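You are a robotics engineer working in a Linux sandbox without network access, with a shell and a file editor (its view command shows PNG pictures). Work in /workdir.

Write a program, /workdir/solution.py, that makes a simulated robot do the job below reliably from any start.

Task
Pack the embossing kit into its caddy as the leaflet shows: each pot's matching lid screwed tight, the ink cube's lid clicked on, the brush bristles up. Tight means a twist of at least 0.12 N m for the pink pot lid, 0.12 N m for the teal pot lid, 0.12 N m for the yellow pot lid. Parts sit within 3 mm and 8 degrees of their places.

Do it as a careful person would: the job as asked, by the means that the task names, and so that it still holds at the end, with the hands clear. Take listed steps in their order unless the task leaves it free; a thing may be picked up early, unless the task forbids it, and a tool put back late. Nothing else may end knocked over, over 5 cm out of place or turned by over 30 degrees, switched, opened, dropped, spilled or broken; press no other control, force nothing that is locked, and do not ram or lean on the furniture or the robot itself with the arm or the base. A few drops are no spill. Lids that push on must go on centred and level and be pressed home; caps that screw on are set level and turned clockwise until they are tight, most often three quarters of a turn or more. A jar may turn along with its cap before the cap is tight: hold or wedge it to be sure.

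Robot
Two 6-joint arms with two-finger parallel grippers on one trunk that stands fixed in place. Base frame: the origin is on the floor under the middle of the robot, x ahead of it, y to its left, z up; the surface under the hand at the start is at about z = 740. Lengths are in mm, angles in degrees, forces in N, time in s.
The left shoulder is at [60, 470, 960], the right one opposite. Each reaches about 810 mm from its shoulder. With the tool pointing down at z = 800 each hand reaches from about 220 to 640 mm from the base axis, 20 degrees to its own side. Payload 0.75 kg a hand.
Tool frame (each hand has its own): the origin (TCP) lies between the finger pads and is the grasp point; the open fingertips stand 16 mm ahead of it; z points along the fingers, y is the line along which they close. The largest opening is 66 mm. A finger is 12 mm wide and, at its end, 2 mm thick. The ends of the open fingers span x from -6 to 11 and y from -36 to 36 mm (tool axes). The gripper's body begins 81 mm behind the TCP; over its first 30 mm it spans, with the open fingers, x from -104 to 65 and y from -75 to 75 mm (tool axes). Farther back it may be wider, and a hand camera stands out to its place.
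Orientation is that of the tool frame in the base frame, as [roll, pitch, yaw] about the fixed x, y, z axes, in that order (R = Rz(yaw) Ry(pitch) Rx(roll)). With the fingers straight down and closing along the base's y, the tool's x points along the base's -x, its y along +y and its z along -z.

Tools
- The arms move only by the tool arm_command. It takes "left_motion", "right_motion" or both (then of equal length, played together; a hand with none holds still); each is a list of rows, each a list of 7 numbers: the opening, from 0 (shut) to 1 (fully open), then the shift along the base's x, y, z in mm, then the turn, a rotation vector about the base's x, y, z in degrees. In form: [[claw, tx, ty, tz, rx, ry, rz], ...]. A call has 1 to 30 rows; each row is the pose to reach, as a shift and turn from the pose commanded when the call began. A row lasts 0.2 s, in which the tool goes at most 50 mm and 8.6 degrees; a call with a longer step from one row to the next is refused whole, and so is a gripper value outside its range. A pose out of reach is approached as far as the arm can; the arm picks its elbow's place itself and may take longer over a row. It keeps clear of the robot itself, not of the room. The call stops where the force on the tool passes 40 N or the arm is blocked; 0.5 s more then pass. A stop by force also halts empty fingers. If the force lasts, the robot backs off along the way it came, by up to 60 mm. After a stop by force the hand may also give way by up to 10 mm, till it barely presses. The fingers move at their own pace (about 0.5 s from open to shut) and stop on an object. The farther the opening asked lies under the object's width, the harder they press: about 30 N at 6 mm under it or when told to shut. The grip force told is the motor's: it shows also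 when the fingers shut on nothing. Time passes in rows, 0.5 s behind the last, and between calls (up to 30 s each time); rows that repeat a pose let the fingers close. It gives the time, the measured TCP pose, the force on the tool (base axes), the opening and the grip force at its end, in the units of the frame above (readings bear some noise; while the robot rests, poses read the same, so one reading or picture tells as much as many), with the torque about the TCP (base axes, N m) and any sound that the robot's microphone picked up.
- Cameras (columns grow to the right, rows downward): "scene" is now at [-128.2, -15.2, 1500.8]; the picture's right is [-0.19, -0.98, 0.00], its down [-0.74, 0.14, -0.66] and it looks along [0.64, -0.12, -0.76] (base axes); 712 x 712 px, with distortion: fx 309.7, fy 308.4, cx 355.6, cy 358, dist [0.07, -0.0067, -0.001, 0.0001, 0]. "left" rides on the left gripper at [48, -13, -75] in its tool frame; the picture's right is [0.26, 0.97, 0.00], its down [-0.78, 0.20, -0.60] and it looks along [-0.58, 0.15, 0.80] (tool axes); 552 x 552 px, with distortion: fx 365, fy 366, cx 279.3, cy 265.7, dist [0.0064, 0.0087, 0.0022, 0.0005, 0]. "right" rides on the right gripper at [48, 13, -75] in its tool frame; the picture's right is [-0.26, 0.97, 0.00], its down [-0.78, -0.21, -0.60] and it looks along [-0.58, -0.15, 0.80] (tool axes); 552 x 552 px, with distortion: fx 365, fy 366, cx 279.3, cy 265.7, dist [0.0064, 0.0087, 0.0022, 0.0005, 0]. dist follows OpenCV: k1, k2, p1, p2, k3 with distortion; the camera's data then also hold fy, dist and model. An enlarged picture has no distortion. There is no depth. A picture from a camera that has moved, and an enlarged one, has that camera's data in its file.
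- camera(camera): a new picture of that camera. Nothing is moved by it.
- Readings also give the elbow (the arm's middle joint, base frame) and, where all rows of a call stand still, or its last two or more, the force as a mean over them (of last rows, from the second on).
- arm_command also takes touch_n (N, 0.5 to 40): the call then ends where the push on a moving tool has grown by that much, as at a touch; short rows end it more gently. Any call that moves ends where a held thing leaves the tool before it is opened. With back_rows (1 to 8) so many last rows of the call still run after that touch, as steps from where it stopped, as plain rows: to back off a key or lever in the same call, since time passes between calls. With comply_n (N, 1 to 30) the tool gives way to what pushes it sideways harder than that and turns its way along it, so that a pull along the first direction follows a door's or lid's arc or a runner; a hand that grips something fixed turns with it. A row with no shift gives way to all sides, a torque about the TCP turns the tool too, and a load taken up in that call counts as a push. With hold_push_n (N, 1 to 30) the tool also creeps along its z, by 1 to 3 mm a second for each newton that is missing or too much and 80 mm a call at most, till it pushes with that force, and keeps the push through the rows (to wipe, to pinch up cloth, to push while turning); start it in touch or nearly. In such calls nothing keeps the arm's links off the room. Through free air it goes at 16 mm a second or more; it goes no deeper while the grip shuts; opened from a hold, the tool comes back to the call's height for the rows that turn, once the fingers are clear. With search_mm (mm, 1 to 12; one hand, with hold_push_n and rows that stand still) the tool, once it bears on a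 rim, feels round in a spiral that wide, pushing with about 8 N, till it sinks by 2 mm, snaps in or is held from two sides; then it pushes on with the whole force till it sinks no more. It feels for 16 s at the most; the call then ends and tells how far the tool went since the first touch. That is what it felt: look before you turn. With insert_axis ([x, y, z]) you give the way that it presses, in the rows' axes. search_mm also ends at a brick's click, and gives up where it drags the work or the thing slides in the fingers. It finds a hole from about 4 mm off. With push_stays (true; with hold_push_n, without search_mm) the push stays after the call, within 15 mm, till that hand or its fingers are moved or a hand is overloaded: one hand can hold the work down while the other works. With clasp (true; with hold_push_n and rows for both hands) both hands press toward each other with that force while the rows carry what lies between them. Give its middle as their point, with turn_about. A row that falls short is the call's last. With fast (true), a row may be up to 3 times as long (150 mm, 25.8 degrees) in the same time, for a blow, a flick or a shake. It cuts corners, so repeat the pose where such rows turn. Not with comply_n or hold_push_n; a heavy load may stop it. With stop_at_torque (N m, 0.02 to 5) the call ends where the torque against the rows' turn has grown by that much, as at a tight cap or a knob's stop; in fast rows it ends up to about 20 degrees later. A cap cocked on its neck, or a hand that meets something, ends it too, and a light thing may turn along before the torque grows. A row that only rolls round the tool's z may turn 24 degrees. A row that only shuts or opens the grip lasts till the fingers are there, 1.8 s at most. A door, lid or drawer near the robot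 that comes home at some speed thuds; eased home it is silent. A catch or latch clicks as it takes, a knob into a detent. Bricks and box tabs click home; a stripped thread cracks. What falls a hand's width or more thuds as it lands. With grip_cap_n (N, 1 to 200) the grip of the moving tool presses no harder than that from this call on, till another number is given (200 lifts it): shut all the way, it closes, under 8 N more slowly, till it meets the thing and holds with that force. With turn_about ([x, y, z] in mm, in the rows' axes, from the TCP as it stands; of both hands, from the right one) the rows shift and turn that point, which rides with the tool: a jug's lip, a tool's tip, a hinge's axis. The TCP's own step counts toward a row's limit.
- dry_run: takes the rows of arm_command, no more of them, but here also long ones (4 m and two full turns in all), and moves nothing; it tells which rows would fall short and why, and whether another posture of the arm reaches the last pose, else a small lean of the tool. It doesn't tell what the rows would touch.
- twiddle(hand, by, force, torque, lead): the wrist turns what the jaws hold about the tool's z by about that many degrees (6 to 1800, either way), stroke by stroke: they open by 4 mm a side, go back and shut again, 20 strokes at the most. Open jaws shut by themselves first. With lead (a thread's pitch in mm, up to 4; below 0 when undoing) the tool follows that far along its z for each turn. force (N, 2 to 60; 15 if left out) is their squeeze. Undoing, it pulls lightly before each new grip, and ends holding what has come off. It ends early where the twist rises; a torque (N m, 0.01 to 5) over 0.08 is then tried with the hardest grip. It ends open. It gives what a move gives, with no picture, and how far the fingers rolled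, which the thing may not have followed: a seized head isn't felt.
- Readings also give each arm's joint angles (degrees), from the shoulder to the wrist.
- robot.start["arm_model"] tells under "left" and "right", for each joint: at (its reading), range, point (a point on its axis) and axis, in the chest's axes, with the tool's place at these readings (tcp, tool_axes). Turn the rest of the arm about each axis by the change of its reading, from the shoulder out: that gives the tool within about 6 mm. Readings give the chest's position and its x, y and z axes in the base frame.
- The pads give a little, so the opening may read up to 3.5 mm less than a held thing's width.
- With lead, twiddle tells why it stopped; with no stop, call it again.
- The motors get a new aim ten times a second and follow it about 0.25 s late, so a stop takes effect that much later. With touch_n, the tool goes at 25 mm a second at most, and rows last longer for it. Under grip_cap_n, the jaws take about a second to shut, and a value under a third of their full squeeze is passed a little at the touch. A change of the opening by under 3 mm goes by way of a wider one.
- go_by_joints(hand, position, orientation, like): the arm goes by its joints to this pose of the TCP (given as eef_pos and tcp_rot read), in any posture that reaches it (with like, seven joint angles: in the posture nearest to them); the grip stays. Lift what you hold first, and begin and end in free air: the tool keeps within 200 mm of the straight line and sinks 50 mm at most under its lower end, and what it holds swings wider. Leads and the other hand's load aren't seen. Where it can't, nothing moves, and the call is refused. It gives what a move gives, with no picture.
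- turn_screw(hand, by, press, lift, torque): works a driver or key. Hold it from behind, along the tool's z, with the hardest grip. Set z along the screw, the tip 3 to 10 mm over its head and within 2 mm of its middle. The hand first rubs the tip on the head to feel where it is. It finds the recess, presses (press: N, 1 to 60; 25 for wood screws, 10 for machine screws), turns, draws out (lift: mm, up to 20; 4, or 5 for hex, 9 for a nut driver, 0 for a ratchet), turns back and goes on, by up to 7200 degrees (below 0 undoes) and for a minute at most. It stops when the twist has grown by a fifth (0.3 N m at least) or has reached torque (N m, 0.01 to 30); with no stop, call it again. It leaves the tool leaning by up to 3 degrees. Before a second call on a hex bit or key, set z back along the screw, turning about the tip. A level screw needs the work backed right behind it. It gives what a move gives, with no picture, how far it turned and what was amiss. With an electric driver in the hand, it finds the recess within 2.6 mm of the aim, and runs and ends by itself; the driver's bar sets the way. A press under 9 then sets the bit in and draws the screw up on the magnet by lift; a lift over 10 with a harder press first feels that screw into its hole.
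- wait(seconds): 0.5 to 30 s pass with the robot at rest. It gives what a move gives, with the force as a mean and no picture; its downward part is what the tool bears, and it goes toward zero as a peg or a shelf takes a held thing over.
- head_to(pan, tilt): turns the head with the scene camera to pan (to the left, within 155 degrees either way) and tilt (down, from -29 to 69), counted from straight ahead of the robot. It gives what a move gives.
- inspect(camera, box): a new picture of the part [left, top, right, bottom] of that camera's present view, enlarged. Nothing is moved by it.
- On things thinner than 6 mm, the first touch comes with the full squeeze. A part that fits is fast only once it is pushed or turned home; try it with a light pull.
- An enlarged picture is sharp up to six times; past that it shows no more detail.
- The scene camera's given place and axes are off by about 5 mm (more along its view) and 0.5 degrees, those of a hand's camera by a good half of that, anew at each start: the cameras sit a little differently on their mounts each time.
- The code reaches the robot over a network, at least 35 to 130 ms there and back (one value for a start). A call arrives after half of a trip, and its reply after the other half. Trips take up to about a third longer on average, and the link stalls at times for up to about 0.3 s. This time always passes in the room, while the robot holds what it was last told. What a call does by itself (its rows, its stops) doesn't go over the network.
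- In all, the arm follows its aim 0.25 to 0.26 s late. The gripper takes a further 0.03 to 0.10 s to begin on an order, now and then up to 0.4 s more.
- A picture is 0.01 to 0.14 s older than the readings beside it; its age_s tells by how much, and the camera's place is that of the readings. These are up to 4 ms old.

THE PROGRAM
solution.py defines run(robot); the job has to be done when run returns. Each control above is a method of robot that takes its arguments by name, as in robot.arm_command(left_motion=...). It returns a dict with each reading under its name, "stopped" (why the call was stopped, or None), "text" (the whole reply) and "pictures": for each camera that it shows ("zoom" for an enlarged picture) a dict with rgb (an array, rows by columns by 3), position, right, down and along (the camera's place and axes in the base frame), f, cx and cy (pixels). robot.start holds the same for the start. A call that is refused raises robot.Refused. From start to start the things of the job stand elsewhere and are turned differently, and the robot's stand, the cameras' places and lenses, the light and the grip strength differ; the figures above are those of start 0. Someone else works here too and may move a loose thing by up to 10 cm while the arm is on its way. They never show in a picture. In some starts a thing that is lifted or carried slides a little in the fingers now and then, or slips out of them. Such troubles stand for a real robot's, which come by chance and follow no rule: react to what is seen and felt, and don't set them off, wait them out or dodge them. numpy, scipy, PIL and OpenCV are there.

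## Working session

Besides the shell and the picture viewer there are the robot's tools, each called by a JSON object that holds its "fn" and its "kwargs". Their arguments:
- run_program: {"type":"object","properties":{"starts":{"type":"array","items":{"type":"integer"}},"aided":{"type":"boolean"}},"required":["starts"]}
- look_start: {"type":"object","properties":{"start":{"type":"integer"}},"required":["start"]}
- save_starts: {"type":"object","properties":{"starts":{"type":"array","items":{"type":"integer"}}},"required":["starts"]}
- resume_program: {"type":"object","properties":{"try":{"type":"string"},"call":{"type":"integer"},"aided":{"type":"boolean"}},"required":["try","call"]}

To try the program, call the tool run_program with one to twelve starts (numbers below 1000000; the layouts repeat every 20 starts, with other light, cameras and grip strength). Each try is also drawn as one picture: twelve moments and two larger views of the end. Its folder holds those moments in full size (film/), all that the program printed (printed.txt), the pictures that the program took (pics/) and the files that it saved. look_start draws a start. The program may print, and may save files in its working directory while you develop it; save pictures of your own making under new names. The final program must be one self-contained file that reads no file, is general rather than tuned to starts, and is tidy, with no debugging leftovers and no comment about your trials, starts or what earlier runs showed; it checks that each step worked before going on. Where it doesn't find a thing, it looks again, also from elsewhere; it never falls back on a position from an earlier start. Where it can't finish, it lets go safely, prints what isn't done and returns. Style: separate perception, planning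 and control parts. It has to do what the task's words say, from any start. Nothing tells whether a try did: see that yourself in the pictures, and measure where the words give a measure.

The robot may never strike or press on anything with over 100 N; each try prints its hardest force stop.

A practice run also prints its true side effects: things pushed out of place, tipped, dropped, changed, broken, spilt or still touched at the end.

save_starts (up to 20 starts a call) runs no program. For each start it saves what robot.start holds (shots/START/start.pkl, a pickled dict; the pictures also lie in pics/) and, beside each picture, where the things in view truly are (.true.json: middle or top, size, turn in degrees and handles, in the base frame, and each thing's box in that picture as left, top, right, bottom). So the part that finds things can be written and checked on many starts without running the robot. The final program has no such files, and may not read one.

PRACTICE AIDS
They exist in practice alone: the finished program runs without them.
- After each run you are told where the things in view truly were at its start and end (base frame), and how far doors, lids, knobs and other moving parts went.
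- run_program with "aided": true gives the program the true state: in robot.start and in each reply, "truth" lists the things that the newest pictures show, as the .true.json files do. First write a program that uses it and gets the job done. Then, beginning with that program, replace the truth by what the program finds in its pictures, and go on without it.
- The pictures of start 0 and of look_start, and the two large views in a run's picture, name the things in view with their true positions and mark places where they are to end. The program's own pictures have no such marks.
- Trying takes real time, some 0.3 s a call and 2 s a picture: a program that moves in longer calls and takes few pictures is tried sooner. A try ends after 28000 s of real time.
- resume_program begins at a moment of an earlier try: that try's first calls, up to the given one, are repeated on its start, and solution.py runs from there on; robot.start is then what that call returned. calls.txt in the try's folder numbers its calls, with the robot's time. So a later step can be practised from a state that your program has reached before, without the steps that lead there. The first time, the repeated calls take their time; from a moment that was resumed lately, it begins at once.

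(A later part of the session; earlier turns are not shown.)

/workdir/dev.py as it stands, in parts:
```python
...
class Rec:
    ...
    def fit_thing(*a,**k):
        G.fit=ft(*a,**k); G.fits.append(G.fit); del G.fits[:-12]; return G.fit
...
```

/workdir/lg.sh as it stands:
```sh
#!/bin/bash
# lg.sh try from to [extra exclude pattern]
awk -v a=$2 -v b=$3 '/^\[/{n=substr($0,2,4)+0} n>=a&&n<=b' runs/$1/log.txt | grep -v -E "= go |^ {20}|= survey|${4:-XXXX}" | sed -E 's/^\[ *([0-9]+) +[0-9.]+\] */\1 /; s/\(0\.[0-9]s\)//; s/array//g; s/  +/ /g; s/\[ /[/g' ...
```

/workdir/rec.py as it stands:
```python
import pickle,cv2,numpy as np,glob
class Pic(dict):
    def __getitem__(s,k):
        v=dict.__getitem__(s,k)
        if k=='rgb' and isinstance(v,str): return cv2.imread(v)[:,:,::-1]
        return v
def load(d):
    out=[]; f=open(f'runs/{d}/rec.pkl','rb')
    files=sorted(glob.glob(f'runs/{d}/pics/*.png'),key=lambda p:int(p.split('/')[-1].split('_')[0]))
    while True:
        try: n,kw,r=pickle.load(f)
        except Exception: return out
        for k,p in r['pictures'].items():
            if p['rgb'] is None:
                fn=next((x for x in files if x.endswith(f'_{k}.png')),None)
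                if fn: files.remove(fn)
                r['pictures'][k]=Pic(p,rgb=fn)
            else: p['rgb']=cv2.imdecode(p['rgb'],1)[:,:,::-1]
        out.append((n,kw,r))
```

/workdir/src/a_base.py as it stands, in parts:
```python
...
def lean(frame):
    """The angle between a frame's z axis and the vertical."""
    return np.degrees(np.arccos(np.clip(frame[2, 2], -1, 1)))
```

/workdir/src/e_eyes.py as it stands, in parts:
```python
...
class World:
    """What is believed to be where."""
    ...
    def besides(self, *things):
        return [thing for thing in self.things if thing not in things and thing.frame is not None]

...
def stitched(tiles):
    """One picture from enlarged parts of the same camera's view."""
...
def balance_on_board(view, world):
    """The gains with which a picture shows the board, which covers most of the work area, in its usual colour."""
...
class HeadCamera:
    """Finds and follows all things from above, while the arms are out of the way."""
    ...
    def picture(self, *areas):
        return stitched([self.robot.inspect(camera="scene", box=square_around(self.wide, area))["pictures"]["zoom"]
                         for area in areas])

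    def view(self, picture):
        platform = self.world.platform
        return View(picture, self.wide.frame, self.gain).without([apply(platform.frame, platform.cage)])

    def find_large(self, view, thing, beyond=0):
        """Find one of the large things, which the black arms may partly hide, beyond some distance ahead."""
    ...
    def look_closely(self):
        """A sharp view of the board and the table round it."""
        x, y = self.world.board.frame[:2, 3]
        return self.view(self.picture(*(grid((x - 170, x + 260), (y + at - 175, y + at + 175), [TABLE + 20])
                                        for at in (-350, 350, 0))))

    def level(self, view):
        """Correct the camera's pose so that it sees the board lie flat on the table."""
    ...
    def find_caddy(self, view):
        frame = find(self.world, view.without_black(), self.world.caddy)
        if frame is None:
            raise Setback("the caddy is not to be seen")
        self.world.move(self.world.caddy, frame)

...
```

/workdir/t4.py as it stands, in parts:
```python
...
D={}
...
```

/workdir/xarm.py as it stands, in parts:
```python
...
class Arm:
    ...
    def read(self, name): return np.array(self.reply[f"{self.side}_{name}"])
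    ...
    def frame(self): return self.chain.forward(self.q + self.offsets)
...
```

```bash
cd /workdir && head -20 runs/045_start48/log.txt | cut -c1-150; W=190 ./lg.sh 045_start48 125 330 "home_in|= press|= grip" | cut -c1-175 | head -110
```

```text
[   0    0.0] STEP
[   3    6.9]   = go left q [  0. -30. 126.   0.  84.   0.] miss [ 0.    0.15 -0.1  -0.   -0.15  0.  ] (0.0s)
[   6   13.6]   = go right q [  0. -30. 126.   0.  84.   0.] miss [-0.06  0.03 -0.13  0.    0.11  0.04] (0.0s)
[  13   13.6]   = survey 
                    caddy              at [484.3 -59.  768.6] lean 1.1 yaw -90.1 TRUE (array([501., -55., 760.]), -90.0, 0)
                    brush stand        at [ 475.8 -379.2  759.9] lean 0.0 ERR [  6.2   9.1 -10.2] tilt 0
                    pink pot           at [334. -43. 773.] lean 0.1 ERR [  1.3   6.7 -11.2] tilt 0
                    teal pot           at [392.1 275.9 773. ] lean 0.1 ERR [-2.7  5.2 -8.8] tilt 0
                    yellow pot         at [546.4 272.3 773. ] lean 0.1 ERR [-2.3  4.5 -6. ] tilt 0
                    pink lid           at [ 492.3 -205.4  755. ] lean 0.0 ERR [ 2.4  8.5 -9. ] tilt 0
                    teal lid           at [ 469.4 -295.8  755. ] lean 0.0 ERR [ 4.8  8.8 -9.9] tilt 0
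                    yellow lid         at [ 396.2 -253.5  755. ] lean 0.0 ERR [  4.5   8.5 -11. ] tilt 0
                    ink cube           at [441.  207.9 763.2] lean 0.1 ERR [-1.8  6.5 -8. ] tilt 0
                    ink cube lid       at [ 572.4 -374.3  755. ] lean 0.0 ERR [ 4.1  8.9 -8.3] tilt 0
                    brush              at [ 476.  -378.7  802.9] lean 0.1 ERR [  5.9   8.5 -10.2] tilt 0 (11.5s)
[  13   13.6] calibrate left
[  15   35.4]     = go left q [-60.  32.  74.  13.  55. -20.] miss [ 0.15 -0.04 -0.11 -0.11  0.32  0.13] (0.0s)
[  16   35.4]     = calibrate True sup 0.94 like 0.75 shown 0.96 doubt 0.00 errors [-0.5 -0.8 -0.4 -1.7  1.6 -0.3 -6.  -0.5  1.8  1.1 -2.3 -0.5  0.1  
[  18   46.0]     = go left q [ -28.   45.   64.  -53.   56. -148.] miss [-0.1  -0.02 -0.1   0.53  0.11 -0.18] (0.0s)
[  19   46.0]     = calibrate True sup 0.97 like 0.82 shown 0.94 doubt 0.00 errors [ -0.2  -0.2   0.1  -0.9   0.1  -0.6 -11.6  -0.2   6.9   1.1  -1.8 
127 = lower () left 5.7 miss [2.34 -0.73 5.67] turn [-1.9 2.7 -0.3] F [-14.5 14.4 13. ] 
127 !! put the teal pot does not go in
127 STEP
129 carry_on left
134 = grasp_on change [-0.3 -0.2 0.6 -0.2 -8.1 0.2] sup [0.36, 0.33, 0.21, 0.68, 0.36, 0.29, 0.24] at [390.4 274.8 808.5] lean 1.8 ERR [-1.9 6.5 1.5] tilt 1 
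134 put left None
136 = grasp_on change [-0. -0.1 0.5 0.1 0.5 -0. ] sup [0.6, 0.6, 0.22, 0.23, 0.6, 0.39, 0.31] at [494.4 -20.5 868.3] lean 1.9 ERR [0.4 -0.3 0.7] tilt 1 
136 = measure caddy sup 0.94 like 0.87 shown 0.39 doubt 0.00 at [485.7 -63.8 769.4] lean 0.3 yaw -89.6 TRUE (([504., -58., 760.]), -90.0, 0) 
136 hover left <[516.8 -63.5 789.3] lean 0> <[515.7 -59.5 798.2] lean 143> 25
138 = grasp_on change [0.3 0.1 -0.6 -0.1 -0.3 0.1] sup [0.58, 0.57, 0.28, 0.28, 0.57, 0.48, 0.33] at [515.2 -61.1 808.9] lean 0.6 ERR [-1.4 1.3 0.7] tilt 1 
138 = lower (20,) left 19.1 miss [-1.54 3.15 19.07] turn [0.6 0.1 -0. ] F [-17.2 17. 2.2] 
145 = lower () left 0.2 miss [0.53 0.18 0.15] turn [-0.5 -0.1 -0.3] F [-6.9 8.3 5.2] 
148 = let_go true (([534., -59., 780.]), 159.0, 0) in caddy [0. 30. 20.] 
148 STEP
155 carry yellow pot
155 pick left Hold(yellow pot,left,pitch 0,cost 0.0)
157 = measure yellow pot sup 0.85 like 0.49 shown 1.00 doubt 0.11 at [544.2 268.8 782.5] lean 0.5 ERR [1.6 5.6 3.2] tilt 0 
163 = lower () left -0.3 miss [0.1 -0.16 -0.31] turn [0.3 0.5 0.1] F [-10.1 4.1 3. ] 
163 = come_down miss [0.2 -0.2 -0.3 0.3 0.5 0.1] 
166 = grasp_on change [0.6 0.1 -0.5 0.4 0. -0. ] sup [0.87, 0.87, 0.86, 0.87, 0.87, 0.87, 0.22] at [542.9 268.9 800.9] lean 0.8 ERR [1.5 6. 3.6] tilt 0 
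166 put left <[348.6 -5.3 773. ] lean 0>
166 hover left <[348.6 -5.3 773. ] lean 0> <[350.5 -8.8 781.1] lean 179> 25
168 = grasp_on change [0.1 -0. -0.2 -0. -0.1 0. ] sup [0.91, 0.91, 0.69, 0.91, 0.91, 0.91, 0.32] at [349.5 -5.8 799.6] lean 0.1 ERR [-0.8 2.1 -1.3] tilt 0 
169 = lower (20,) left 20.7 miss [0.62 -1.45 20.67] turn [-0.2 0. -0.1] F [-11.3 16.7 1.5] 
174 = lower () left 9.8 miss [1.96 -3.05 9.79] turn [0. 0.1 -0. ] F [-7.5 13. 7.2] 
177 = lower () left 9.8 miss [1.67 -1.32 9.85] turn [0.3 0.6 0.1] F [-3.2 4.7 14.1] 
180 = lower () left 10.0 miss [2.78 -1.32 10.01] turn [0.3 1.4 -0.1] F [-9. 16.3 9.8] 
183 = lower () left 10.0 miss [1.93 -1.51 9.98] turn [0.3 2.1 0.4] F [-11.8 18.6 12. ] 
183 !! put the yellow pot does not go in
183 STEP
185 carry_on left
190 = grasp_on change [-0. 0. 0.1 0. -0.6 0. ] sup [0.9, 0.9, 0.89, 0.9, 0.9, 0.55, 0.23] at [544. 268.4 808.3] lean 0.4 ERR [2.1 4.9 4.1] tilt 0 
190 put left <[348.6 -5.3 773. ] lean 0>
190 hover left <[348.6 -5.3 773. ] lean 0> <[350.6 -8.9 781. ] lean 179> 25
192 = grasp_on change [0. -0. -0.1 -0. 0. -0. ] sup [0.92, 0.91, 0.7, 0.91, 0.92, 0.92, 0.4] at [349. -4.8 797.3] lean 0.3 ERR [-0.9 1.6 -1.5] tilt 1 
193 = lower (20,) left 20.0 miss [-0.17 0. 20.04] turn [0.1 0.1 -0.1] F [-4.3 6.3 2.9] 
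197 = lower () left 9.8 miss [1.92 -3.3 9.8 ] turn [-0.2 -0.1 0.1] F [-8.9 14.4 9.2] 
200 = lower () left 9.9 miss [1.48 -1.86 9.88] turn [0.2 0.5 0.1] F [-4.8 7.8 12. ] 
203 = lower () left 9.9 miss [2.76 -3.71 9.9 ] turn [0.4 0.7 0.1] F [-11.5 19.3 9.2] 
206 = lower () left 10.0 miss [2.4 -1.4 10.02] turn [1.2 1.5 0.3] F [-5.4 9.4 10. ] 
206 !! put the yellow pot does not go in
206 STEP
208 carry_on left
213 = grasp_on change [0. -0. 0. 0.1 -0.9 0. ] sup [0.91, 0.91, 0.91, 0.91, 0.91, 0.38, 0.26] at [544.6 267.4 808.3] lean 1.3 ERR [2. 5.5 3.1] tilt 2 
213 put left <[348.6 -5.3 773. ] lean 0>
213 hover left <[348.6 -5.3 773. ] lean 0> <[349.6 -9.5 780.8] lean 178> 25
215 = grasp_on change [0. 0. -0. 0. 0. 0.] sup [0.93, 0.93, 0.93, 0.93, 0.93, 0.93, 0.29] at [349.4 -5.6 798.5] lean 0.4 ERR [-1.1 2. -1.4] tilt 1 
216 = lower (20,) left 20.4 miss [0.38 -0.21 20.42] turn [0.2 -0.1 -0. ] F [-5.1 7.6 3.3] 
221 = lower () left 9.8 miss [1.7 -2.61 9.8 ] turn [-0. -0.1 -0. ] F [-11.9 17.9 9.9] 
224 = lower () left 9.7 miss [2.08 -1.65 9.75] turn [0.2 0.4 0.1] F [-7.6 12.5 10.6] 
227 = lower () left 9.5 miss [3.28 -3.38 9.56] turn [-0.2 1. 0.1] F [-1.4 1.8 13.6] 
230 = lower () left 9.8 miss [3.27 -2.67 9.84] turn [0.2 1.7 0.1] F [-12.7 19.6 10.6] 
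230 !! put the yellow pot does not go in
230 STEP
232 carry_on left
237 = grasp_on change [0.1 -0. -0.1 -0.1 -0.6 0. ] sup [0.91, 0.91, 0.91, 0.91, 0.91, 0.38, 0.27] at [544.2 268.4 808.2] lean 1.9 ERR [1.9 5. 4.1] tilt 2 
237 put left <[348.5 54.7 773. ] lean 0>
237 hover left <[348.5 54.7 773. ] lean 0> <[350.7 50.8 780.6] lean 177> 25
239 = grasp_on change [-0. 0. -0. -0. 0. -0.] sup [0.93, 0.93, 0.93, 0.93, 0.93, 0.93, 0.25] at [349.2 55.5 793.1] lean 0.8 ERR [-1.3 3.2 -0.5] tilt 1 
239 = lower (20,) left 20.4 miss [0.01 1.57 20.4 ] turn [0.7 0.2 0.2] F [10.9 -15.7 -5.1] 
248 = lower () left 9.8 miss [1.74 -1.87 9.8 ] turn [0.2 0.5 0.1] F [-8.9 12.5 9.7] 
251 = lower () left 9.9 miss [2.47 -1.63 9.86] turn [0.5 1. -0.1] F [-8.4 11.1 11.8] 
254 = lower () left 9.9 miss [2.61 -0.16 9.95] turn [0.4 2. 0.3] F [-4.6 7.6 13.4] 
257 = lower () left 10.3 miss [2.35 -0.94 10.34] turn [0.5 2.8 0.1] F [-7.6 11.1 12. ] 
257 !! put the yellow pot does not go in
257 STEP
259 carry_on left
264 = grasp_on change [0. 0. 0. -0. -0.4 -0. ] sup [0.92, 0.92, 0.92, 0.92, 0.92, 0.39, 0.25] at [544.1 268.6 806.4] lean 1.8 ERR [0.8 5.1 3.3] tilt 2 
264 put left <[348.5 54.7 773. ] lean 0>
264 hover left <[348.5 54.7 773. ] lean 0> <[350.7 50.8 780.5] lean 177> 25
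266 = grasp_on change [0. -0. -0.1 0. -0. -0. ] sup [0.94, 0.94, 0.94, 0.94, 0.94, 0.94, 0.29] at [348.9 56.7 793.2] lean 0.9 ERR [-1.5 3. -0.7] tilt 1 
266 = lower (20,) left 20.3 miss [-0.33 2.6 20.33] turn [0.7 0.3 0.1] F [0.7 0.7 -5.3] 
273 = lower () left 9.8 miss [1.88 -2.48 9.8 ] turn [0.1 0.5 -0. ] F [-7.7 10.6 7.5] 
276 = lower () left 9.9 miss [2.1 -1.98 9.87] turn [0.5 1. 0.2] F [-5.2 6.7 11.9] 
279 = lower () left 10.3 miss [2.63 -1.08 10.27] turn [0.9 1.8 0.2] F [-8.9 13.1 8.5] 
282 = lower () left 10.2 miss [2.66 -0.31 10.23] turn [0.8 2.5 0.2] F [-9. 14.9 13.5] 
282 !! put the yellow pot does not go in
282 STEP
284 carry_on left
284 put_back left
289 = let_go true (([564., 273., 773.]), 50.0, 0) in caddy [-332. 60. 13.] 
289 STEP
293 carry yellow pot
293 pick left Hold(yellow pot,left,pitch 0,cost 0.0)
295 = measure yellow pot sup 0.86 like 0.55 shown 1.00 doubt 0.11 at [550.6 267.4 782.1] lean 0.5 ERR [1.9 6. 3. ] tilt 0 
299 = lower () left -0.7 miss [0.76 -0.25 -0.73] turn [0.1 0.5 0.1] F [-14.5 6.1 3.2] 
299 = come_down miss [0.8 -0.3 -0.8 0.1 0.5 0.1] 
302 = grasp_on change [-0.4 0.1 -0.7 0.2 -0.2 -0.1] sup [0.89, 0.89, 0.9, 0.89, 0.89, 0.89, 0.25] at [550. 267. 799.7] lean 0.8 ERR [1.3 5. 3.5] tilt 0 
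302 put left <[348.6 -5.3 773. ] lean 0>
302 hover left <[348.6 -5.3 773. ] lean 0> <[350.9 -9.4 780.5] lean 179> 25
304 = grasp_on change [0.1 -0. -0.1 0. -0. 0. ] sup [0.92, 0.92, 0.67, 0.92, 0.92, 0.92, 0.31] at [349.7 -5.3 798.4] lean 0.1 ERR [-0.5 1.2 -1.5] tilt 1 
305 = lower (20,) left 18.0 miss [-0.15 1.65 17.97] turn [0.3 0.2 0.1] F [-4.9 8.1 2.2] 
312 = lower () left 10.0 miss [1.42 -2.22 10.05] turn [-0.1 0.2 -0.1] F [-10.9 15.9 9.7] 
315 = lower () left 9.8 miss [2.35 -1.79 9.79] turn [0.1 0.5 -0. ] F [-8.4 13. 13. ] 
318 = lower () left 9.5 miss [2.94 -2.16 9.52] turn [0. 0.9 -0.1] F [-3. 4.5 13.6] 
321 = lower () left 10.1 miss [2.72 -0.79 10.13] turn [0.1 2. 0.4] F [-10.7 18.5 10.8] 
321 !! put the yellow pot does not go in
321 STEP
323 carry_on left
328 = grasp_on change [-0. 0. 0.1 0.1 -0.5 -0. ] sup [0.9, 0.9, 0.9, 0.9, 0.9, 0.41, 0.23] at [551.5 266.6 808.1] lean 0.6 ERR [1.7 5.3 4. ] tilt 1 
328 put left <[348.6 -5.3 773. ] lean 0>
328 hover left <[348.6 -5.3 773. ] lean 0> <[351. -9.5 780.4] lean 179> 25
330 = grasp_on change [0. -0. -0.1 -0. -0. -0. ] sup [0.92, 0.92, 0.92, 0.92, 0.92, 0.92, 0.3] at [349.9 -5. 798.9] lean 0.1 ERR [-0.9 1.4 -1. ] tilt 1 
```

```bash
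cd /workdir && cat tl.py && python t4.py round 48
```

```text
import glob,time,sys,pickle
for _f in sorted(glob.glob('src/*.py')): exec(compile(open(_f).read(),_f,'exec'))
from rec import load
np.set_printoptions(precision=2,suppress=True,linewidth=200)
TN={'caddy':'kit caddy','board':'embossing kit project board','leaflet':'embossing kit leaflet','basket':'shirt basket','brush stand':'brush stand','brush':'dusting brush','ink cube':'mini ink cube','ink cube lid':'ink cube lid'}
for c in POWDERS: TN[c+' pot']=c+' powder pot'; TN[c+' lid']=c+' pot lid'
def canvas(view,s=1): return cv2.resize(np.clip(view.rgb,0,255).astype('u1')[:,:,::-1].copy(),None,fx=s,fy=s,interpolation=cv2.INTER_CUBIC)
def draw(view,thing,frame,im,others=(),col=(0,255,0),s=1,r=10):
    e=in_view(view,frame,thing.edges(apply(inverse(frame),view.eye)),others)
    for u in view.pixels(apply(frame,e[:,:3])): cv2.circle(im,tuple(((u+.5)*s*16-8).astype(int).tolist()),r,col,-1,cv2.LINE_AA,4)
PAL=np.array([[0,0,255],[180,60,230],[150,150,0],[0,220,255],[0,0,0],[255,255,255],[150,150,150],[20,40,90],[50,80,200],[110,160,200],[140,110,70],[0,80,0]],'u1')
== 48 survey 4s
   caddy [-7.2  1.5  8.6] lean 1/0 sup 0.99 like 0.83 shown 1.00 doubt 0.11
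```

```bash
cd /workdir && python - <<'EOF'
import cv2
im=cv2.imread('v/s48.png'); print(im.shape)
h,w=im.shape[:2]
cv2.imwrite('v/a.png',cv2.resize(im,None,fx=1400/w,fy=1400/w,interpolation=cv2.INTER_AREA))
EOF
```

```text
(867, 1870, 3)
```

View /workdir/v/a.png

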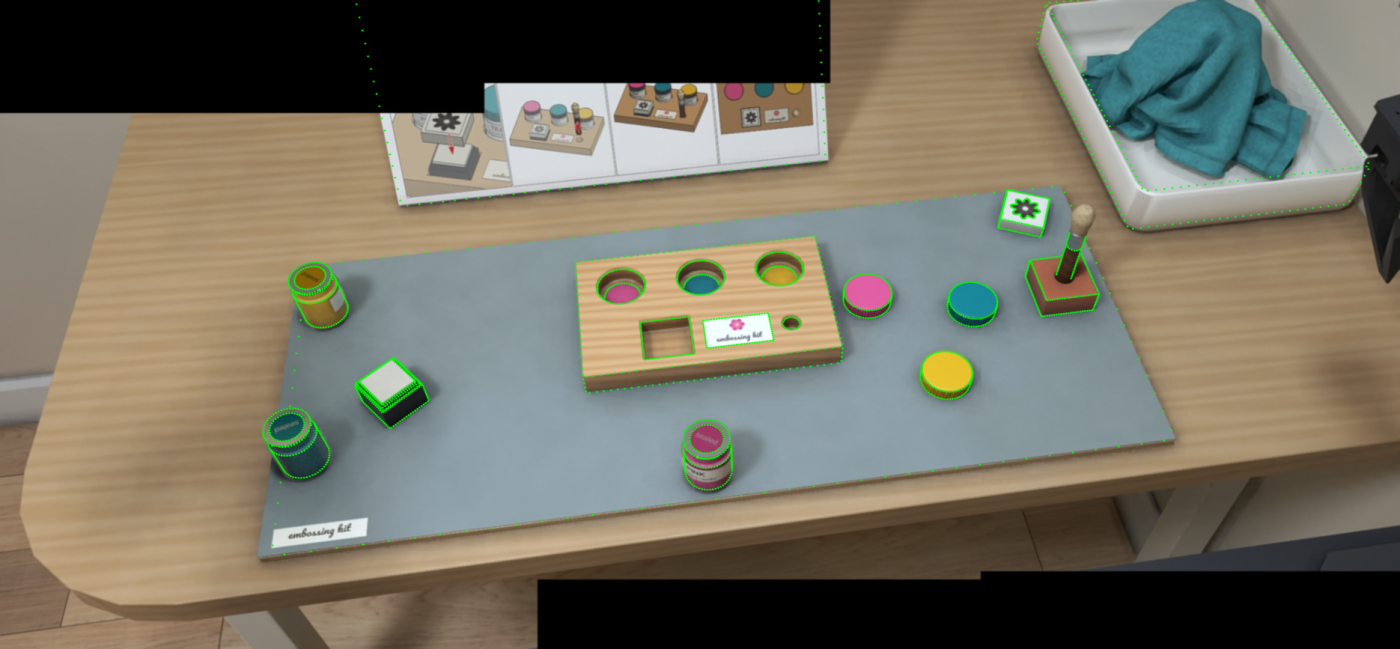

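```bash
cd /workdir && cat > t12.py <<'EOF'
"""t12.py [start...]: board levelling on recorded first looks"""
import sys; A=sys.argv[1:]; sys.argv=['x']
exec(open('t4.py').read().split("if __name__")[0])
def one(s):
    R=load(D[s])
    class Rb: start=R[0][2]
    w=World(); H=HeadCamera(Rb,w); P=[r['pictures']['zoom'] for n,k,r in R[:30] if n=='inspect']
    H.picture=lambda *a: stitched(P[:1]) if len(a)==1 else stitched(P[1:4])
    pic=H.picture(0)
    for _ in range(2):
        H.gain=balance_on_board(H.view(pic),w); H.find_large(H.view(pic),w.board)
    v=H.look_closely(); b=w.board; out=f'{s}: '
    for lee,wd in((10,12),(30,12),(30,24)):
        f=fit_thing(v,b,b.frame,w.besides(b),lee,width=wd); out+=f'[{f.support:.2f} z {f.frame[2,3]-744.5:5.1f} lean {lean(f.frame):.1f}] '
    H.level(v); v=H.look_closely(); H.find_caddy(v); f=fit_thing(v,w.caddy,w.caddy.frame,[],5)
    return out+f' caddy free z {f.frame[2,3]-760:.1f} lean {lean(f.frame):.1f} settled {w.caddy.frame[2,3]-760:.1f} {lean(w.caddy.frame):.1f}'
with Pool(2) as p:
    for o in p.imap(one,A or sorted(D,key=int)): print(o,flush=True)
EOF
cat rec.py; time python t12.py
```

```text
import pickle,cv2,numpy as np,glob
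class Pic(dict):
    def __getitem__(s,k):
        v=dict.__getitem__(s,k)
        if k=='rgb' and isinstance(v,str): return cv2.imread(v)[:,:,::-1]
        return v
def load(d):
    out=[]; f=open(f'runs/{d}/rec.pkl','rb')
    files=sorted(glob.glob(f'runs/{d}/pics/*.png'),key=lambda p:int(p.split('/')[-1].split('_')[0]))
    while True:
        try: n,kw,r=pickle.load(f)
        except Exception: return out
        for k,p in r['pictures'].items():
            if p['rgb'] is None:
                fn=next((x for x in files if x.endswith(f'_{k}.png')),None)
                if fn: files.remove(fn)
                r['pictures'][k]=Pic(p,rgb=fn)
            else: p['rgb']=cv2.imdecode(p['rgb'],1)[:,:,::-1]
        out.append((n,kw,r))
0: [0.92 z   1.2 lean 0.5] [0.92 z   1.2 lean 0.5] [0.92 z   1.2 lean 0.5]  caddy free z -1.7 lean 0.3 settled -0.1 0.0
8: [0.92 z   3.8 lean 0.6] [0.92 z   3.8 lean 0.6] [0.92 z   3.8 lean 0.6]  caddy free z -0.5 lean 0.4 settled 0.0 0.1
13: [0.90 z  -3.7 lean 0.5] [0.90 z  -3.7 lean 0.5] [0.90 z  -3.7 lean 0.5]  caddy free z -2.7 lean 0.4 settled -0.1 0.0
20: [0.92 z  -5.6 lean 0.3] [0.92 z  -5.6 lean 0.3] [0.92 z  -5.6 lean 0.3]  caddy free z -2.1 lean 0.3 settled -0.1 0.0
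21: [0.95 z   2.8 lean 0.3] [0.95 z   2.8 lean 0.3] [0.95 z   2.8 lean 0.3]  caddy free z 0.8 lean 0.3 settled 0.1 0.1
22: [0.89 z  -9.2 lean 0.6] [0.89 z  -9.2 lean 0.6] [0.89 z  -9.2 lean 0.6]  caddy free z -0.6 lean 0.3 settled -0.0 0.1
23: [0.92 z  -2.3 lean 0.3] [0.92 z  -2.3 lean 0.3] [0.92 z  -2.3 lean 0.3]  caddy free z -0.6 lean 0.1 settled -0.0 0.0
24: [0.90 z   1.1 lean 0.2] [0.90 z   1.1 lean 0.2] [0.90 z   1.1 lean 0.2]  caddy free z -2.7 lean 0.1 settled -0.1 0.0
25: [0.94 z  -4.1 lean 0.3] [0.94 z  -4.1 lean 0.3] [0.94 z  -4.1 lean 0.3]  caddy free z -3.4 lean 0.1 settled -0.1 0.1
26: [0.89 z   3.1 lean 0.4] [0.89 z   3.1 lean 0.4] [0.89 z   3.1 lean 0.4]  caddy free z -2.4 lean 0.2 settled -0.1 0.0
27: [0.91 z   0.2 lean 0.4] [0.91 z   0.2 lean 0.4] [0.91 z   0.2 lean 0.4]  caddy free z -4.1 lean 0.3 settled -0.2 0.0
28: [0.93 z  -6.6 lean 0.5] [0.93 z  -6.6 lean 0.5] [0.93 z  -6.6 lean 0.5]  caddy free z -0.3 lean 0.4 settled 0.0 0.1
29: [0.94 z  -2.9 lean 0.4] [0.94 z  -2.9 lean 0.4] [0.94 z  -2.9 lean 0.4]  caddy free z -1.0 lean 0.2 settled -0.0 0.1
30: [0.91 z  -2.2 lean 0.4] [0.91 z  -2.2 lean 0.4] [0.91 z  -2.2 lean 0.4]  caddy free z -2.9 lean 0.2 settled -0.2 0.1
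31: [0.94 z  -1.9 lean 0.4] [0.94 z  -1.9 lean 0.4] [0.94 z  -1.9 lean 0.4]  caddy free z -0.3 lean 0.4 settled -0.0 0.1
32: [0.95 z   3.7 lean 0.1] [0.95 z   3.7 lean 0.1] [0.95 z   3.7 lean 0.1]  caddy free z -0.6 lean 0.3 settled -0.0 0.1
33: [0.89 z  -4.4 lean 0.6] [0.89 z  -4.4 lean 0.6] [0.89 z  -4.4 lean 0.6]  caddy free z -2.7 lean 0.3 settled -0.1 0.0
34: [0.91 z   1.0 lean 0.8] [0.91 z   1.0 lean 0.8] [0.91 z   1.0 lean 0.8]  caddy free z -2.5 lean 0.3 settled -0.1 0.0
35: [0.95 z  -7.4 lean 0.5] [0.95 z  -7.4 lean 0.5] [0.95 z  -7.4 lean 0.5]  caddy free z 0.0 lean 0.4 settled -0.0 0.1
36: [0.87 z   2.0 lean 0.1] [0.87 z   2.0 lean 0.1] [0.87 z   2.0 lean 0.1]  caddy free z -1.4 lean 0.1 settled -0.1 0.0
37: [0.85 z   3.3 lean 0.2] [0.85 z   3.3 lean 0.2] [0.85 z   3.3 lean 0.2]  caddy free z -0.1 lean 0.2 settled 0.0 0.0
38: [0.86 z  -6.5 lean 0.0] [0.86 z  -6.5 lean 0.0] [0.86 z  -6.5 lean 0.0]  caddy free z 0.9 lean 0.3 settled 0.0 0.1
39: [0.94 z  -4.1 lean 0.2] [0.94 z  -4.1 lean 0.2] [0.94 z  -4.1 lean 0.2]  caddy free z -0.1 lean 0.4 settled 0.0 0.1
40: [0.92 z  -1.3 lean 0.5] [0.92 z  -1.3 lean 0.5] [0.92 z  -1.3 lean 0.5]  caddy free z -2.0 lean 0.2 settled -0.1 0.0
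41: [0.94 z   4.8 lean 0.1] [0.94 z   4.8 lean 0.1] [0.94 z   4.8 lean 0.1]  caddy free z 0.3 lean 0.2 settled 0.0 0.0
43: [0.92 z  -5.6 lean 0.3] [0.92 z  -5.6 lean 0.3] [0.92 z  -5.6 lean 0.3]  caddy free z -0.4 lean 0.1 settled -0.0 0.0
47: [0.91 z  -7.7 lean 0.5] [0.91 z  -7.7 lean 0.5] [0.91 z  -7.7 lean 0.5]  caddy free z -4.1 lean 0.4 settled -0.1 0.0
48: [0.81 z   1.7 lean 1.1] [0.92 z  10.6 lean 0.3] [0.92 z  10.6 lean 0.3]  caddy free z 8.0 lean 1.2 settled 8.5 1.1
49: [0.94 z  -2.2 lean 1.0] [0.94 z  -2.2 lean 1.0] [0.94 z  -2.2 lean 1.0]  caddy free z -0.6 lean 0.3 settled -0.0 0.1
50: [0.90 z  -2.3 lean 0.3] [0.90 z  -2.3 lean 0.3] [0.90 z  -2.3 lean 0.3]  caddy free z -3.0 lean 0.3 settled -0.2 0.1
56: [0.87 z  -7.0 lean 0.3] [0.87 z  -7.0 lean 0.3] [0.87 z  -7.0 lean 0.3]  caddy free z -2.0 lean 0.1 settled -0.1 0.0
57: [0.85 z  -2.3 lean 0.4] [0.85 z  -2.3 lean 0.4] [0.85 z  -2.3 lean 0.4]  caddy free z -0.3 lean 0.1 settled 0.0 0.0
59: [0.93 z  -6.6 lean 0.5] [0.93 z  -6.6 lean 0.5] [0.93 z  -6.6 lean 0.5]  caddy free z -0.3 lean 0.3 settled 0.0 0.1
79: [0.93 z  -1.9 lean 0.2] [0.93 z  -1.9 lean 0.2] [0.93 z  -1.9 lean 0.2]  caddy free z -0.4 lean 0.4 settled 0.0 0.1
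real	2m2.513s
user	3m56.122s
sys	0m2.360s
```

```bash
cd /workdir && W=190 ./lg.sh 045_start43 675 860 "home_in|= press|= grip" | cut -c1-185 | head -90
```

```text
676 carry brush
676 pick right Hold(brush,right,pitch -40,cost 3.3)
678 = measure brush sup 0.85 like 0.73 shown 0.85 doubt 0.00 at [482. -315.7 803.6] lean 0.8 ERR [0.1 0. 0.7] tilt 0 
687 = lower () left -0.0 miss [-0.61 -0.27 -0.03] turn [0.4 1.1 0.1] F [-5.9 -1. 4.6] 
687 = come_down miss [-0.4 -0.4 -0.1 0.4 1.1 0.1] 
690 = grasp_on change [0.9 -0.1 -2.7 0.3 1.5 -0.2] sup [0.93, 0.93, 0.9, 0.88, 0.94, 0.95, 0.94] at [481.1 -318. 824.7] lean 2.3 ERR [-2.2 0.1 1.8] tilt 0 
690 put right None
692 = grasp_on change [0.1 0.1 -0.4 -0.1 -1.4 0. ] sup [0.9, 0.9, 0.92, 0.92, 0.9, 0.92, 0.9] at [440.5 47.4 877. ] lean 1.5 ERR [-0.4 2.6 -0. ] tilt 2 
692 = measure caddy sup 0.95 like 0.91 shown 0.12 doubt 0.00 at [469.5 42.6 760. ] lean 0.0 yaw 91.7 TRUE (([464., 40., 760.]), 91.0, 0) 
692 hover right <[500.5 113.5 805.5] lean 0> <[499.1 110.4 833.7] lean 138> 25
694 = grasp_on change [0. 0. -0. -0. -0. 0.] sup [0.94, 0.94, 0.93, 0.94, 0.94, 0.94, 0.92] at [498.2 112.9 826.2] lean 0.5 ERR [-2. 1.5 0.1] tilt 0 
694 = lower (20,) left 20.6 miss [-3.12 -1.64 20.6 ] turn [-0.4 0.4 -0.1] F [-12.9 -18.3 1.4] 
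702 = lower () left 14.5 miss [2.05 2.2 14.49] turn [0.6 -1.1 0.1] F [-3.2 -7. 4.6] 
705 = lower () left 14.4 miss [1.4 2.39 14.39] turn [0.6 -0.9 -0.1] F [-11.1 -16.3 9.8] 
708 = lower () left 14.3 miss [1.32 2.77 14.27] turn [0.7 -1.1 -0.2] F [-12.4 -19.2 11.7] 
711 = lower () left 14.0 miss [1.13 1.21 13.96] turn [0.5 -1.1 -0.1] F [11.3 17.2 13.5] 
711 !! put the brush does not go in
711 STEP
713 carry_on right
718 = grasp_on change [-0.2 0.1 0.3 -0.3 -0.8 0.1] sup [0.95, 0.95, 0.95, 0.9, 0.95, 0.95, 0.95] at [483. -318. 832.5] lean 0.8 ERR [-1.5 0.3 2.5] tilt 1 
718 put right <[480.8 -316. 802.9] lean 0>
718 hover right <[480.8 -316. 802.9] lean 0> <[480.9 -318.2 831.1] lean 140> 25
720 = grasp_on change [-0. -0. 0. -0. -0.1 -0. ] sup [0.95, 0.95, 0.95, 0.95, 0.95, 0.96, 0.94] at [482. -316.4 830.1] lean 0.5 ERR [-2. 0.3 2.2] tilt 1 
722 = lower (20,) left 19.7 miss [-1.3 -0.33 19.7 ] turn [0.2 0.3 0.2] F [-7.9 -0.7 4.7] 
727 = lower () left 19.2 miss [0.98 0.9 19.22] turn [0.4 -0.1 0.1] F [-3.8 -1.4 8.5] 
730 = lower () left 19.1 miss [0.69 0.93 19.13] turn [0.5 -0.1 0.2] F [-3.8 0.1 11.7] 
733 = lower () left 18.9 miss [0.06 1.75 18.95] turn [0.6 0.2 0. ] F [-1.9 -1. 13.8] 
736 = lower () left 18.6 miss [-0.32 2.95 18.58] turn [0.2 0.2 0. ] F [-11.8 -2.7 18.1] 
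736 !! put the brush does not go in
736 STEP
738 carry_on right
743 = grasp_on change [-0.3 0.1 -0.1 -0.4 -0.6 0.2] sup [0.95, 0.93, 0.9, 0.88, 0.95, 0.95, 0.95] at [482.2 -318. 830.5] lean 1.1 ERR [-1.6 0.2 1.6] tilt 1 
743 put right <[480.8 -316. 802.9] lean 0>
743 hover right <[480.8 -316. 802.9] lean 0> <[480.8 -318.1 830.9] lean 141> 25
745 = grasp_on change [-0. -0. -0.1 0.1 -0.3 -0. ] sup [0.95, 0.95, 0.95, 0.9, 0.95, 0.95, 0.95] at [483.1 -316.9 830.4] lean 0.5 ERR [-1.4 0.3 2.5] tilt 1 
748 = lower (20,) left 20.1 miss [-0.54 0.23 20.05] turn [0.5 0.6 0.1] F [-8.8 0.1 2.7] 
758 = lower () left 2.4 miss [1.31 0.31 2.44] turn [0.8 0.7 -0. ] F [-13.3 -1.1 10.3] 
761 = let_go true (([474., -316., 803.]), 92.0, 0) in caddy [-356.12 -3.79 43. ] 
761 STEP
767 carry brush
767 pick right Hold(brush,right,pitch -40,cost 3.4)
769 = measure brush sup 0.79 like 0.83 shown 0.84 doubt 0.00 at [482.9 -314.5 803.7] lean 0.5 ERR [-1.1 0.5 0.8] tilt 0 
778 = lower () left -1.1 miss [0.42 0.56 -1.13] turn [-0.7 -0.4 -0.2] F [1.1 1.9 4. ] 
778 = come_down miss [0.4 0.7 -1.2 -0.7 -0.4 -0.2] 
781 = grasp_on change [0.4 -0.1 -2.8 0.7 -3.4 -0.7] sup [0.88, 0.88, 0.88, 0.89, 0.88, 0.87, 0.74] at [482.2 -312.1 825.8] lean 2.7 ERR [1.3 1.2 1.9] tilt 1 
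781 put right None
781 !! put the hand has no room at the brush
781 STEP
783 carry_on right
788 = grasp_on change [0.1 0.1 -0.1 -0.1 0.3 0.1] sup [0.95, 0.95, 0.95, 0.95, 0.95, 0.95, 0.95] at [481.6 -312.5 829.9] lean 2.6 ERR [0.9 1.8 2. ] tilt 1 
788 put right <[481. -314.8 802.9] lean 0>
788 hover right <[481. -314.8 802.9] lean 0> <[481.4 -316.5 829.9] lean 142> 25
791 = grasp_on change [0.6 0.1 -0.1 -0.5 2. 0.4] sup [0.95, 0.93, 0.9, 0.88, 0.95, 0.95, 0.93] at [481.2 -315. 828.4] lean 2.2 ERR [-2.5 0.3 2.5] tilt 2 
793 = lower (20,) left 20.1 miss [1.38 0.28 20.14] turn [-1.5 0.5 0. ] F [-2.6 -0.8 3.8] 
798 = lower () left 19.8 miss [2. 0.5 19.75] turn [-1.4 0.5 0. ] F [-5.5 0.2 7.9] 
801 = lower () left 19.7 miss [0.67 0.95 19.67] turn [-1.3 0.9 0.1] F [-8.5 -1.9 11.8] 
804 = lower () left 19.7 miss [-0.24 1.98 19.69] turn [-1.2 1.1 -0. ] F [-6.7 -1.6 12.9] 
807 = lower () left 18.9 miss [-0.49 2.39 18.94] turn [-1.5 1. 0. ] F [-7.6 -1.5 16.1] 
807 !! put the brush does not go in
807 STEP
809 carry_on right
815 = grasp_on change [-0.9 0.1 0.1 -0.2 -3.5 0.1] sup [0.95, 0.95, 0.95, 0.95, 0.95, 0.95, 0.95] at [482.6 -312.1 831.4] lean 4.2 ERR [0.3 0.8 2.5] tilt 1 
815 put right <[481. -314.8 802.9] lean 0>
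815 hover right <[481. -314.8 802.9] lean 0> <[481.3 -316. 829.7] lean 144> 25
818 = grasp_on change [0.7 0. 0. -0.3 2.9 0.2] sup [0.91, 0.91, 0.88, 0.86, 0.91, 0.93, 0.93] at [481.2 -315.5 828.9] lean 3.1 ERR [-2. 0.3 2. ] tilt 3 
820 = grasp_on change [-0. -0. 0.1 -0. 0.1 0. ] sup [0.95, 0.95, 0.9, 0.9, 0.95, 0.95, 0.95] at [481.9 -314.2 830.1] lean 0.5 ERR [-1.7 0.6 2.2] tilt 1 
822 = lower (20,) left 18.8 miss [-0.64 -0.41 18.81] turn [-0.3 0.2 -0. ] F [-7.5 -1.1 3.5] 
831 = lower () left 2.0 miss [1.38 0.18 1.98] turn [0.5 0.4 -0.3] F [-4.5 -1.2 9.4] 
834 = let_go true (([474., -315., 803.]), -115.0, 0) in caddy [-355.12 -3.8 43. ] 
834 STEP
840 carry brush
840 pick right Hold(brush,right,pitch -40,cost 3.4)
842 = measure brush sup 0.84 like 0.74 shown 0.85 doubt 0.00 at [483.3 -311.9 803.6] lean 0.9 ERR [0.4 0.1 0.7] tilt 0 
849 = lower () left -0.2 miss [0.48 -0. -0.23] turn [0.4 0.4 -0.1] F [-3.8 -0.6 3.1] 
849 = come_down miss [0.6 -0.1 -0.3 0.4 0.4 -0.1] 
852 = grasp_on change [0.3 0.3 -2.3 -0.4 -0.2 0.3] sup [0.89, 0.89, 0.85, 0.85, 0.89, 0.91, 0.91] at [481.7 -314.4 824. ] lean 1.3 ERR [-2. -0.2 2.1] tilt 1 
852 put right None
854 = grasp_on change [0.1 -0. -0.5 0.1 -1.1 -0.1] sup [0.93, 0.93, 0.87, 0.95, 0.93, 0.93, 0.93] at [475.6 66.1 839.1] lean 1.1 ERR [-1.4 1.7 0.1] tilt 1 
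854 = measure caddy sup 0.94 like 0.99 shown 0.12 doubt 0.00 at [469.7 42.5 759.8] lean 0.0 yaw 91.5 TRUE (([464., 40., 760.]), 91.0, 0) 
854 hover right <[500.9 113.4 805.2] lean 0> <[500.2 110.7 833.7] lean 140> 25
854 !! hover the hand has no room at the brush
854 STEP
854 carry_on right
859 = grasp_on change [0.2 -0. -0.2 0.1 -0.2 -0. ] sup [0.95, 0.95, 0.95, 0.95, 0.95, 0.95, 0.94] at [484.3 -315.4 831. ] lean 0.4 ERR [-2. 0.2 2.1] tilt 0 
859 put right <[482.3 -312.4 802.9] lean 0>
859 hover right <[482.3 -312.4 802.9] lean 0> <[482.4 -314.1 830.9] lean 141> 25
```

```bash
cd /workdir && cat ov.py; for d in runs/0[2-4]*; do [ -f $d/log.txt ] && awk '/carry brush/{p=1} p' $d/log.txt | grep -E "pick |grasp_on|lower \(\)|measure caddy" | head -8 | sed -E 's/^\[ *([0-9]+) +[0-9.]+\] */\1 /; s/\(0\.[0-9]s\)//; s/sup \[[^]]*\]//; s/  +/ /g; s/\[ /[/g; s/turn.*F/F/' | grep -v "measure caddy" | cut -c1-130 | sed "1s|^|$d\n|"; done
```

```text
"""ov.py try call... : hand pictures with the program's beliefs drawn in -> v/o.png"""
exec(open('replay.py').read())
d=sys.argv[1]; calls=load(d); ims=[]
for c in map(int,sys.argv[2:]):
    job=replay(d,c); side=calls[c][1]['camera']; h=job.hands[side=='right']; cam=h.camera; v=cam.view; s=1.4
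    im=canvas(v,s)
    for t in job.world.besides(job.world.board,job.world.platform,job.world.leaflet,job.world.basket):
        if apply(inverse(v.frame),t.frame[:3,3])[2]>20: draw(v,t,t.frame,im,job.world.besides(t,job.world.board),s=s)
    if h.load: draw(v,h.load.part,cam.tool@inverse(h.load.grasp),im,col=(0,0,255),s=s,r=20)
    for u in v.pixels(apply(cam.tool,finger_edges(cam.gap,apply(inverse(cam.tool),v.eye))[:,:3])): cv2.circle(im,tuple((u*s).astype(int).tolist()),1,(255,255,0),-1)
    cv2.putText(im,str(c),(5,25),0,.8,(255,255,255),2); ims.append(im)
n=min(len(ims),2 if len(ims)<5 else 3)
while len(ims)%n: ims.append(ims[0]*0)
cv2.imwrite('v/o.png',np.vstack([np.hstack(ims[i:i+n]) for i in range(0,len(ims),n)]))
```

```bash
cd /workdir && for d in runs/0[2-4]*; do [ -f $d/log.txt ] && awk '/carry +brush/{p=1} p' $d/log.txt | grep -E "pick |grasp_on|lower \(\)" | head -7 | sed -E 's/^\[ *([0-9]+) +[0-9.]+\] */\1 /; s/\([0-9]\.[0-9]s\)//; s/sup \[[^]]*\]//; s/  +/ /g; s/\[ /[/g; s/turn.*//; s/ at \[[^]]*\]//' | sed 2d | cut -c1-130 | sed "1s|^|$d |"; done; python ov.py 045_start43 692 694 720 690
```

```text
runs/027_start13 549 pick right Hold(brush,right,pitch -20,cost 0.8)
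563 = grasp_on change [-0. 0.1 -0.3 -0.4 0.8 0.1] lean 1.3 ERR [-1.2 2.1 0. ] tilt 1 
565 = grasp_on change [-0. 0. -1.7 0.3 -3.4 -0.1] lean 3.2 ERR [-1.3 0.1 1.3] tilt 1 
567 = grasp_on change [0. 0. 0. 0. -0. -0.] lean 0.2 ERR [-0.9 0.4 1.2] tilt 2 
575 = lower () left 1.2 miss [0.41 0.92 1.17] 
runs/028_start8 1133 pick right Hold(brush,right,pitch -20,cost 0.8)
1145 = grasp_on change [0.7 0.3 -5.8 0.3 -6.6 -0. ] lean 6.8 ERR [-0.4 -4.9 2.7] tilt 0 
1147 = grasp_on change [0.6 0.1 1.4 -0.6 4.4 0.2] lean 4.6 ERR [1.9 -1.5 2. ] tilt 7 
1149 = grasp_on change [0.1 -0. -0.4 -0.1 -0.4 0.1] lean 0.6 ERR [2.2 -1.7 2.1] tilt 2 
1159 = lower () left 2.3 miss [1.23 1.63 2.29] 
runs/029_start0 626 pick right Hold(brush,right,pitch -20,cost 0.8)
641 = grasp_on change [0.5 0.1 -2.8 0.5 -1.7 -0.2] lean 1.3 ERR [-1.5 2.6 1.5] tilt 0 
643 = grasp_on change [0.1 0.1 -0.1 0.1 -0.2 -0.1] lean 0.2 ERR [-1. 1.1 0.9] tilt 2 
645 = grasp_on change [0. -0. 0.3 -0.3 0.4 0.1] lean 1.1 ERR [-0.7 0.9 1. ] tilt 3 
656 = lower () left 1.4 miss [0.5 -0.01 1.38] 
runs/030_start8 1427 pick right Hold(brush,right,pitch -20,cost 0.8)
1440 = grasp_on change [1.1 0.2 -0.1 -0.4 2.5 0.1] lean 1.8 ERR [-0.5 -0.9 -1.7] tilt 0 
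1442 = grasp_on change [-0.4 -0.1 -0.9 0.3 -3.4 -0.2] lean 3.1 ERR [0.7 -1.2 0.3] tilt 2 
1444 = grasp_on change [0. 0. 0.2 -0.4 0.1 0.1] lean 0.7 ERR [1. -0.7 0.6] tilt 2 
1452 = lower () left 0.4 miss [0.25 0.51 0.44] 
runs/031_start59 928 pick right Hold(brush,right,pitch -20,cost 0.7)
941 = grasp_on change [-0.3 0.1 0.5 0.3 -3.2 -0.1] lean 4.5 ERR [1.3 -3.7 -1.9] tilt 0 
943 = grasp_on change [1. 0.1 -1.2 -0.2 2.4 0.2] lean 2.7 ERR [0.3 -1.9 0.1] tilt 5 
945 = grasp_on change [0.1 -0. -0.3 -0. -0.3 0.1] lean 0.1 ERR [0.4 -1.1 -0.2] tilt 2 
953 = lower () left 0.3 miss [-0.09 0.54 0.29] 
runs/042_start50 881 pick right Hold(brush,right,pitch -20,cost 0.8)
896 = grasp_on change [0.3 0.2 -0.8 -0.1 -1. 0.1] lean 1.1 ERR [-0.6 -0.6 -0. ] tilt 1 
898 = grasp_on change [0.1 0.1 -1.2 0.4 -1.4 -0.2] lean 1.4 ERR [1.8 -1.4 2. ] tilt 1 
900 = grasp_on change [0.1 0. -0.3 -0.1 -0.3 0.1] lean 0.2 ERR [1.5 -1.2 2.4] tilt 2 
911 = lower () left 2.7 miss [1.02 0.89 2.65] 
runs/042_start56 780 pick right Hold(brush,right,pitch -20,cost 0.9)
795 = grasp_on change [0.5 -0.1 -2.1 0.2 1.4 -0.1] lean 1.5 ERR [0.7 1.1 0.8] tilt 0 
797 = grasp_on change [-0.4 0. -1. 0.5 -3.4 -0.3] lean 3.2 ERR [-0.4 1.8 2.1] tilt 1 
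799 = grasp_on change [-0. 0. -0.2 0. -0.4 -0. ] lean 0.7 ERR [-0.9 2.1 1.8] tilt 2 
810 = lower () left 2.0 miss [0.89 1.4 2.01] 
runs/044_start40 697 pick right Hold(brush,right,pitch -20,cost 0.8)
712 = grasp_on change [1.1 0.1 -0. -0.4 1.3 0.2] lean 1.5 ERR [0.5 2.2 -0.4] tilt 0 
714 = grasp_on change [-0.1 0. -0.9 0.4 -2.6 -0.2] lean 2.9 ERR [-0.2 -1.1 0.1] tilt 2 
716 = grasp_on change [0.2 0. -0.2 -0. 0.4 0. ] lean 0.9 ERR [-0.2 -0.2 0.4] tilt 2 
722 = lower () left 0.3 miss [-0.09 0.06 0.26] 
runs/044_start41 651 pick right Hold(brush,right,pitch -30,cost 1.3)
665 = grasp_on change [-0.1 -0. -0.1 -0. 0.2 -0. ] lean 1.1 ERR [-0.1 0.7 -0.8] tilt 0 
667 = grasp_on change [-0.1 0.1 -1.1 0.3 -3. -0.2] lean 2.3 ERR [-1.5 -0.9 -0.2] tilt 0 
669 = grasp_on change [0. 0. -0.1 -0.1 -0.1 0.1] lean 0.9 ERR [-0.3 -0.6 1.1] tilt 3 
677 = lower () left 1.2 miss [0.23 0.51 1.19] 
runs/044_start49 721 pick right Hold(brush,right,pitch -20,cost 0.9)
733 = grasp_on change [1.2 0.1 -0.6 0. 1.5 -0. ] lean 1.7 ERR [1. -0.1 0.6] tilt 0 
735 = grasp_on change [-0.1 0. -1.4 0.3 -3.2 -0.1] lean 3.3 ERR [1.5 -0.5 1.1] tilt 2 
737 = grasp_on change [-0. -0. 0.3 -0.1 0.2 0. ] lean 0.9 ERR [2. 0.1 1.4] tilt 2 
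746 = lower () left 1.2 miss [0.63 1.07 1.22] 
runs/045_start43 676 pick right Hold(brush,right,pitch -40,cost 3.3)
690 = grasp_on change [0.9 -0.1 -2.7 0.3 1.5 -0.2] lean 2.3 ERR [-2.2 0.1 1.8] tilt 0 
692 = grasp_on change [0.1 0.1 -0.4 -0.1 -1.4 0. ] lean 1.5 ERR [-0.4 2.6 -0. ] tilt 2 
694 = grasp_on change [0. 0. -0. -0. -0. 0.] lean 0.5 ERR [-2. 1.5 0.1] tilt 0 
702 = lower () left 14.5 miss [2.05 2.2 14.49] 
705 = lower () left 14.4 miss [1.4 2.39 14.39] 
runs/045_start47 632 pick right Hold(brush,right,pitch -20,cost 0.8)
645 = grasp_on change [0.1 0.2 -0.2 -0.3 1.5 0.1] lean 3.0 ERR [-1.6 -2.5 0.2] tilt 1 
647 = grasp_on change [0.8 0. -0.6 0.2 -4.6 -0.1] lean 4.8 ERR [2.2 1.4 0.3] tilt 3 
649 = grasp_on change [0.2 0. 0.8 -0.3 1.9 0.1] lean 2.1 ERR [1.6 0.6 -0.3] tilt 2 
654 = lower () left -0.4 miss [-0.72 -1.9 -0.42] 
runs/045_start48 2520 pick right Hold(brush,right,pitch -20,cost 0.8)
2532 !! pick the brush is not between the fingers
2539 pick right Hold(brush,right,pitch -20,cost 0.8)
2549 = lower () left 0.1 miss [0.46 0.18 0.15] 
2552 = grasp_on change [3. 0.2 -14.9 -1.1 -2.9 0.4] lean 3.3 ERR [0.3 -6.8 6.8] tilt 3 
2554 = grasp_on change [0.5 0.1 -0.8 -0.1 0.7 0. ] lean 1.0 ERR [-0.7 -6.7 7.2] tilt 2 
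runs/045_start57 906 pick right Hold(brush,right,pitch -40,cost 2.4)
920 = grasp_on change [0.5 0.1 -1.5 0.2 -2. -0.2] lean 3.0 ERR [0.1 -0.3 -0.7] tilt 0 
923 = grasp_on change [0.6 0.1 -0.6 -0.2 1.2 0.2] lean 1.5 ERR [-1.5 0.6 1. ] tilt 4 
925 = grasp_on change [0. -0. 0. -0. 0.2 0. ] lean 0.9 ERR [-0.7 2.3 0.7] tilt 3 
932 = lower () left 0.4 miss [0.47 0.64 0.41] 
runs/045_start79 1060 pick right Hold(brush,right,pitch -20,cost 0.7)
1072 = grasp_on change [-0.1 0.1 -1. 0.6 -5.5 -0.3] lean 6.6 ERR [0.8 0.6 -0.4] tilt 0 
1074 = grasp_on change [1.2 0.1 -0.8 -0.4 4.1 0.1] lean 4.3 ERR [0.8 -1.6 0.8] tilt 7 
1076 = grasp_on change [0. -0. -0.2 -0.1 -0.3 -0. ] lean 0.4 ERR [0.7 -0.3 1.1] tilt 2 
1087 = lower () left 1.4 miss [0.7 0.49 1.39] 
```

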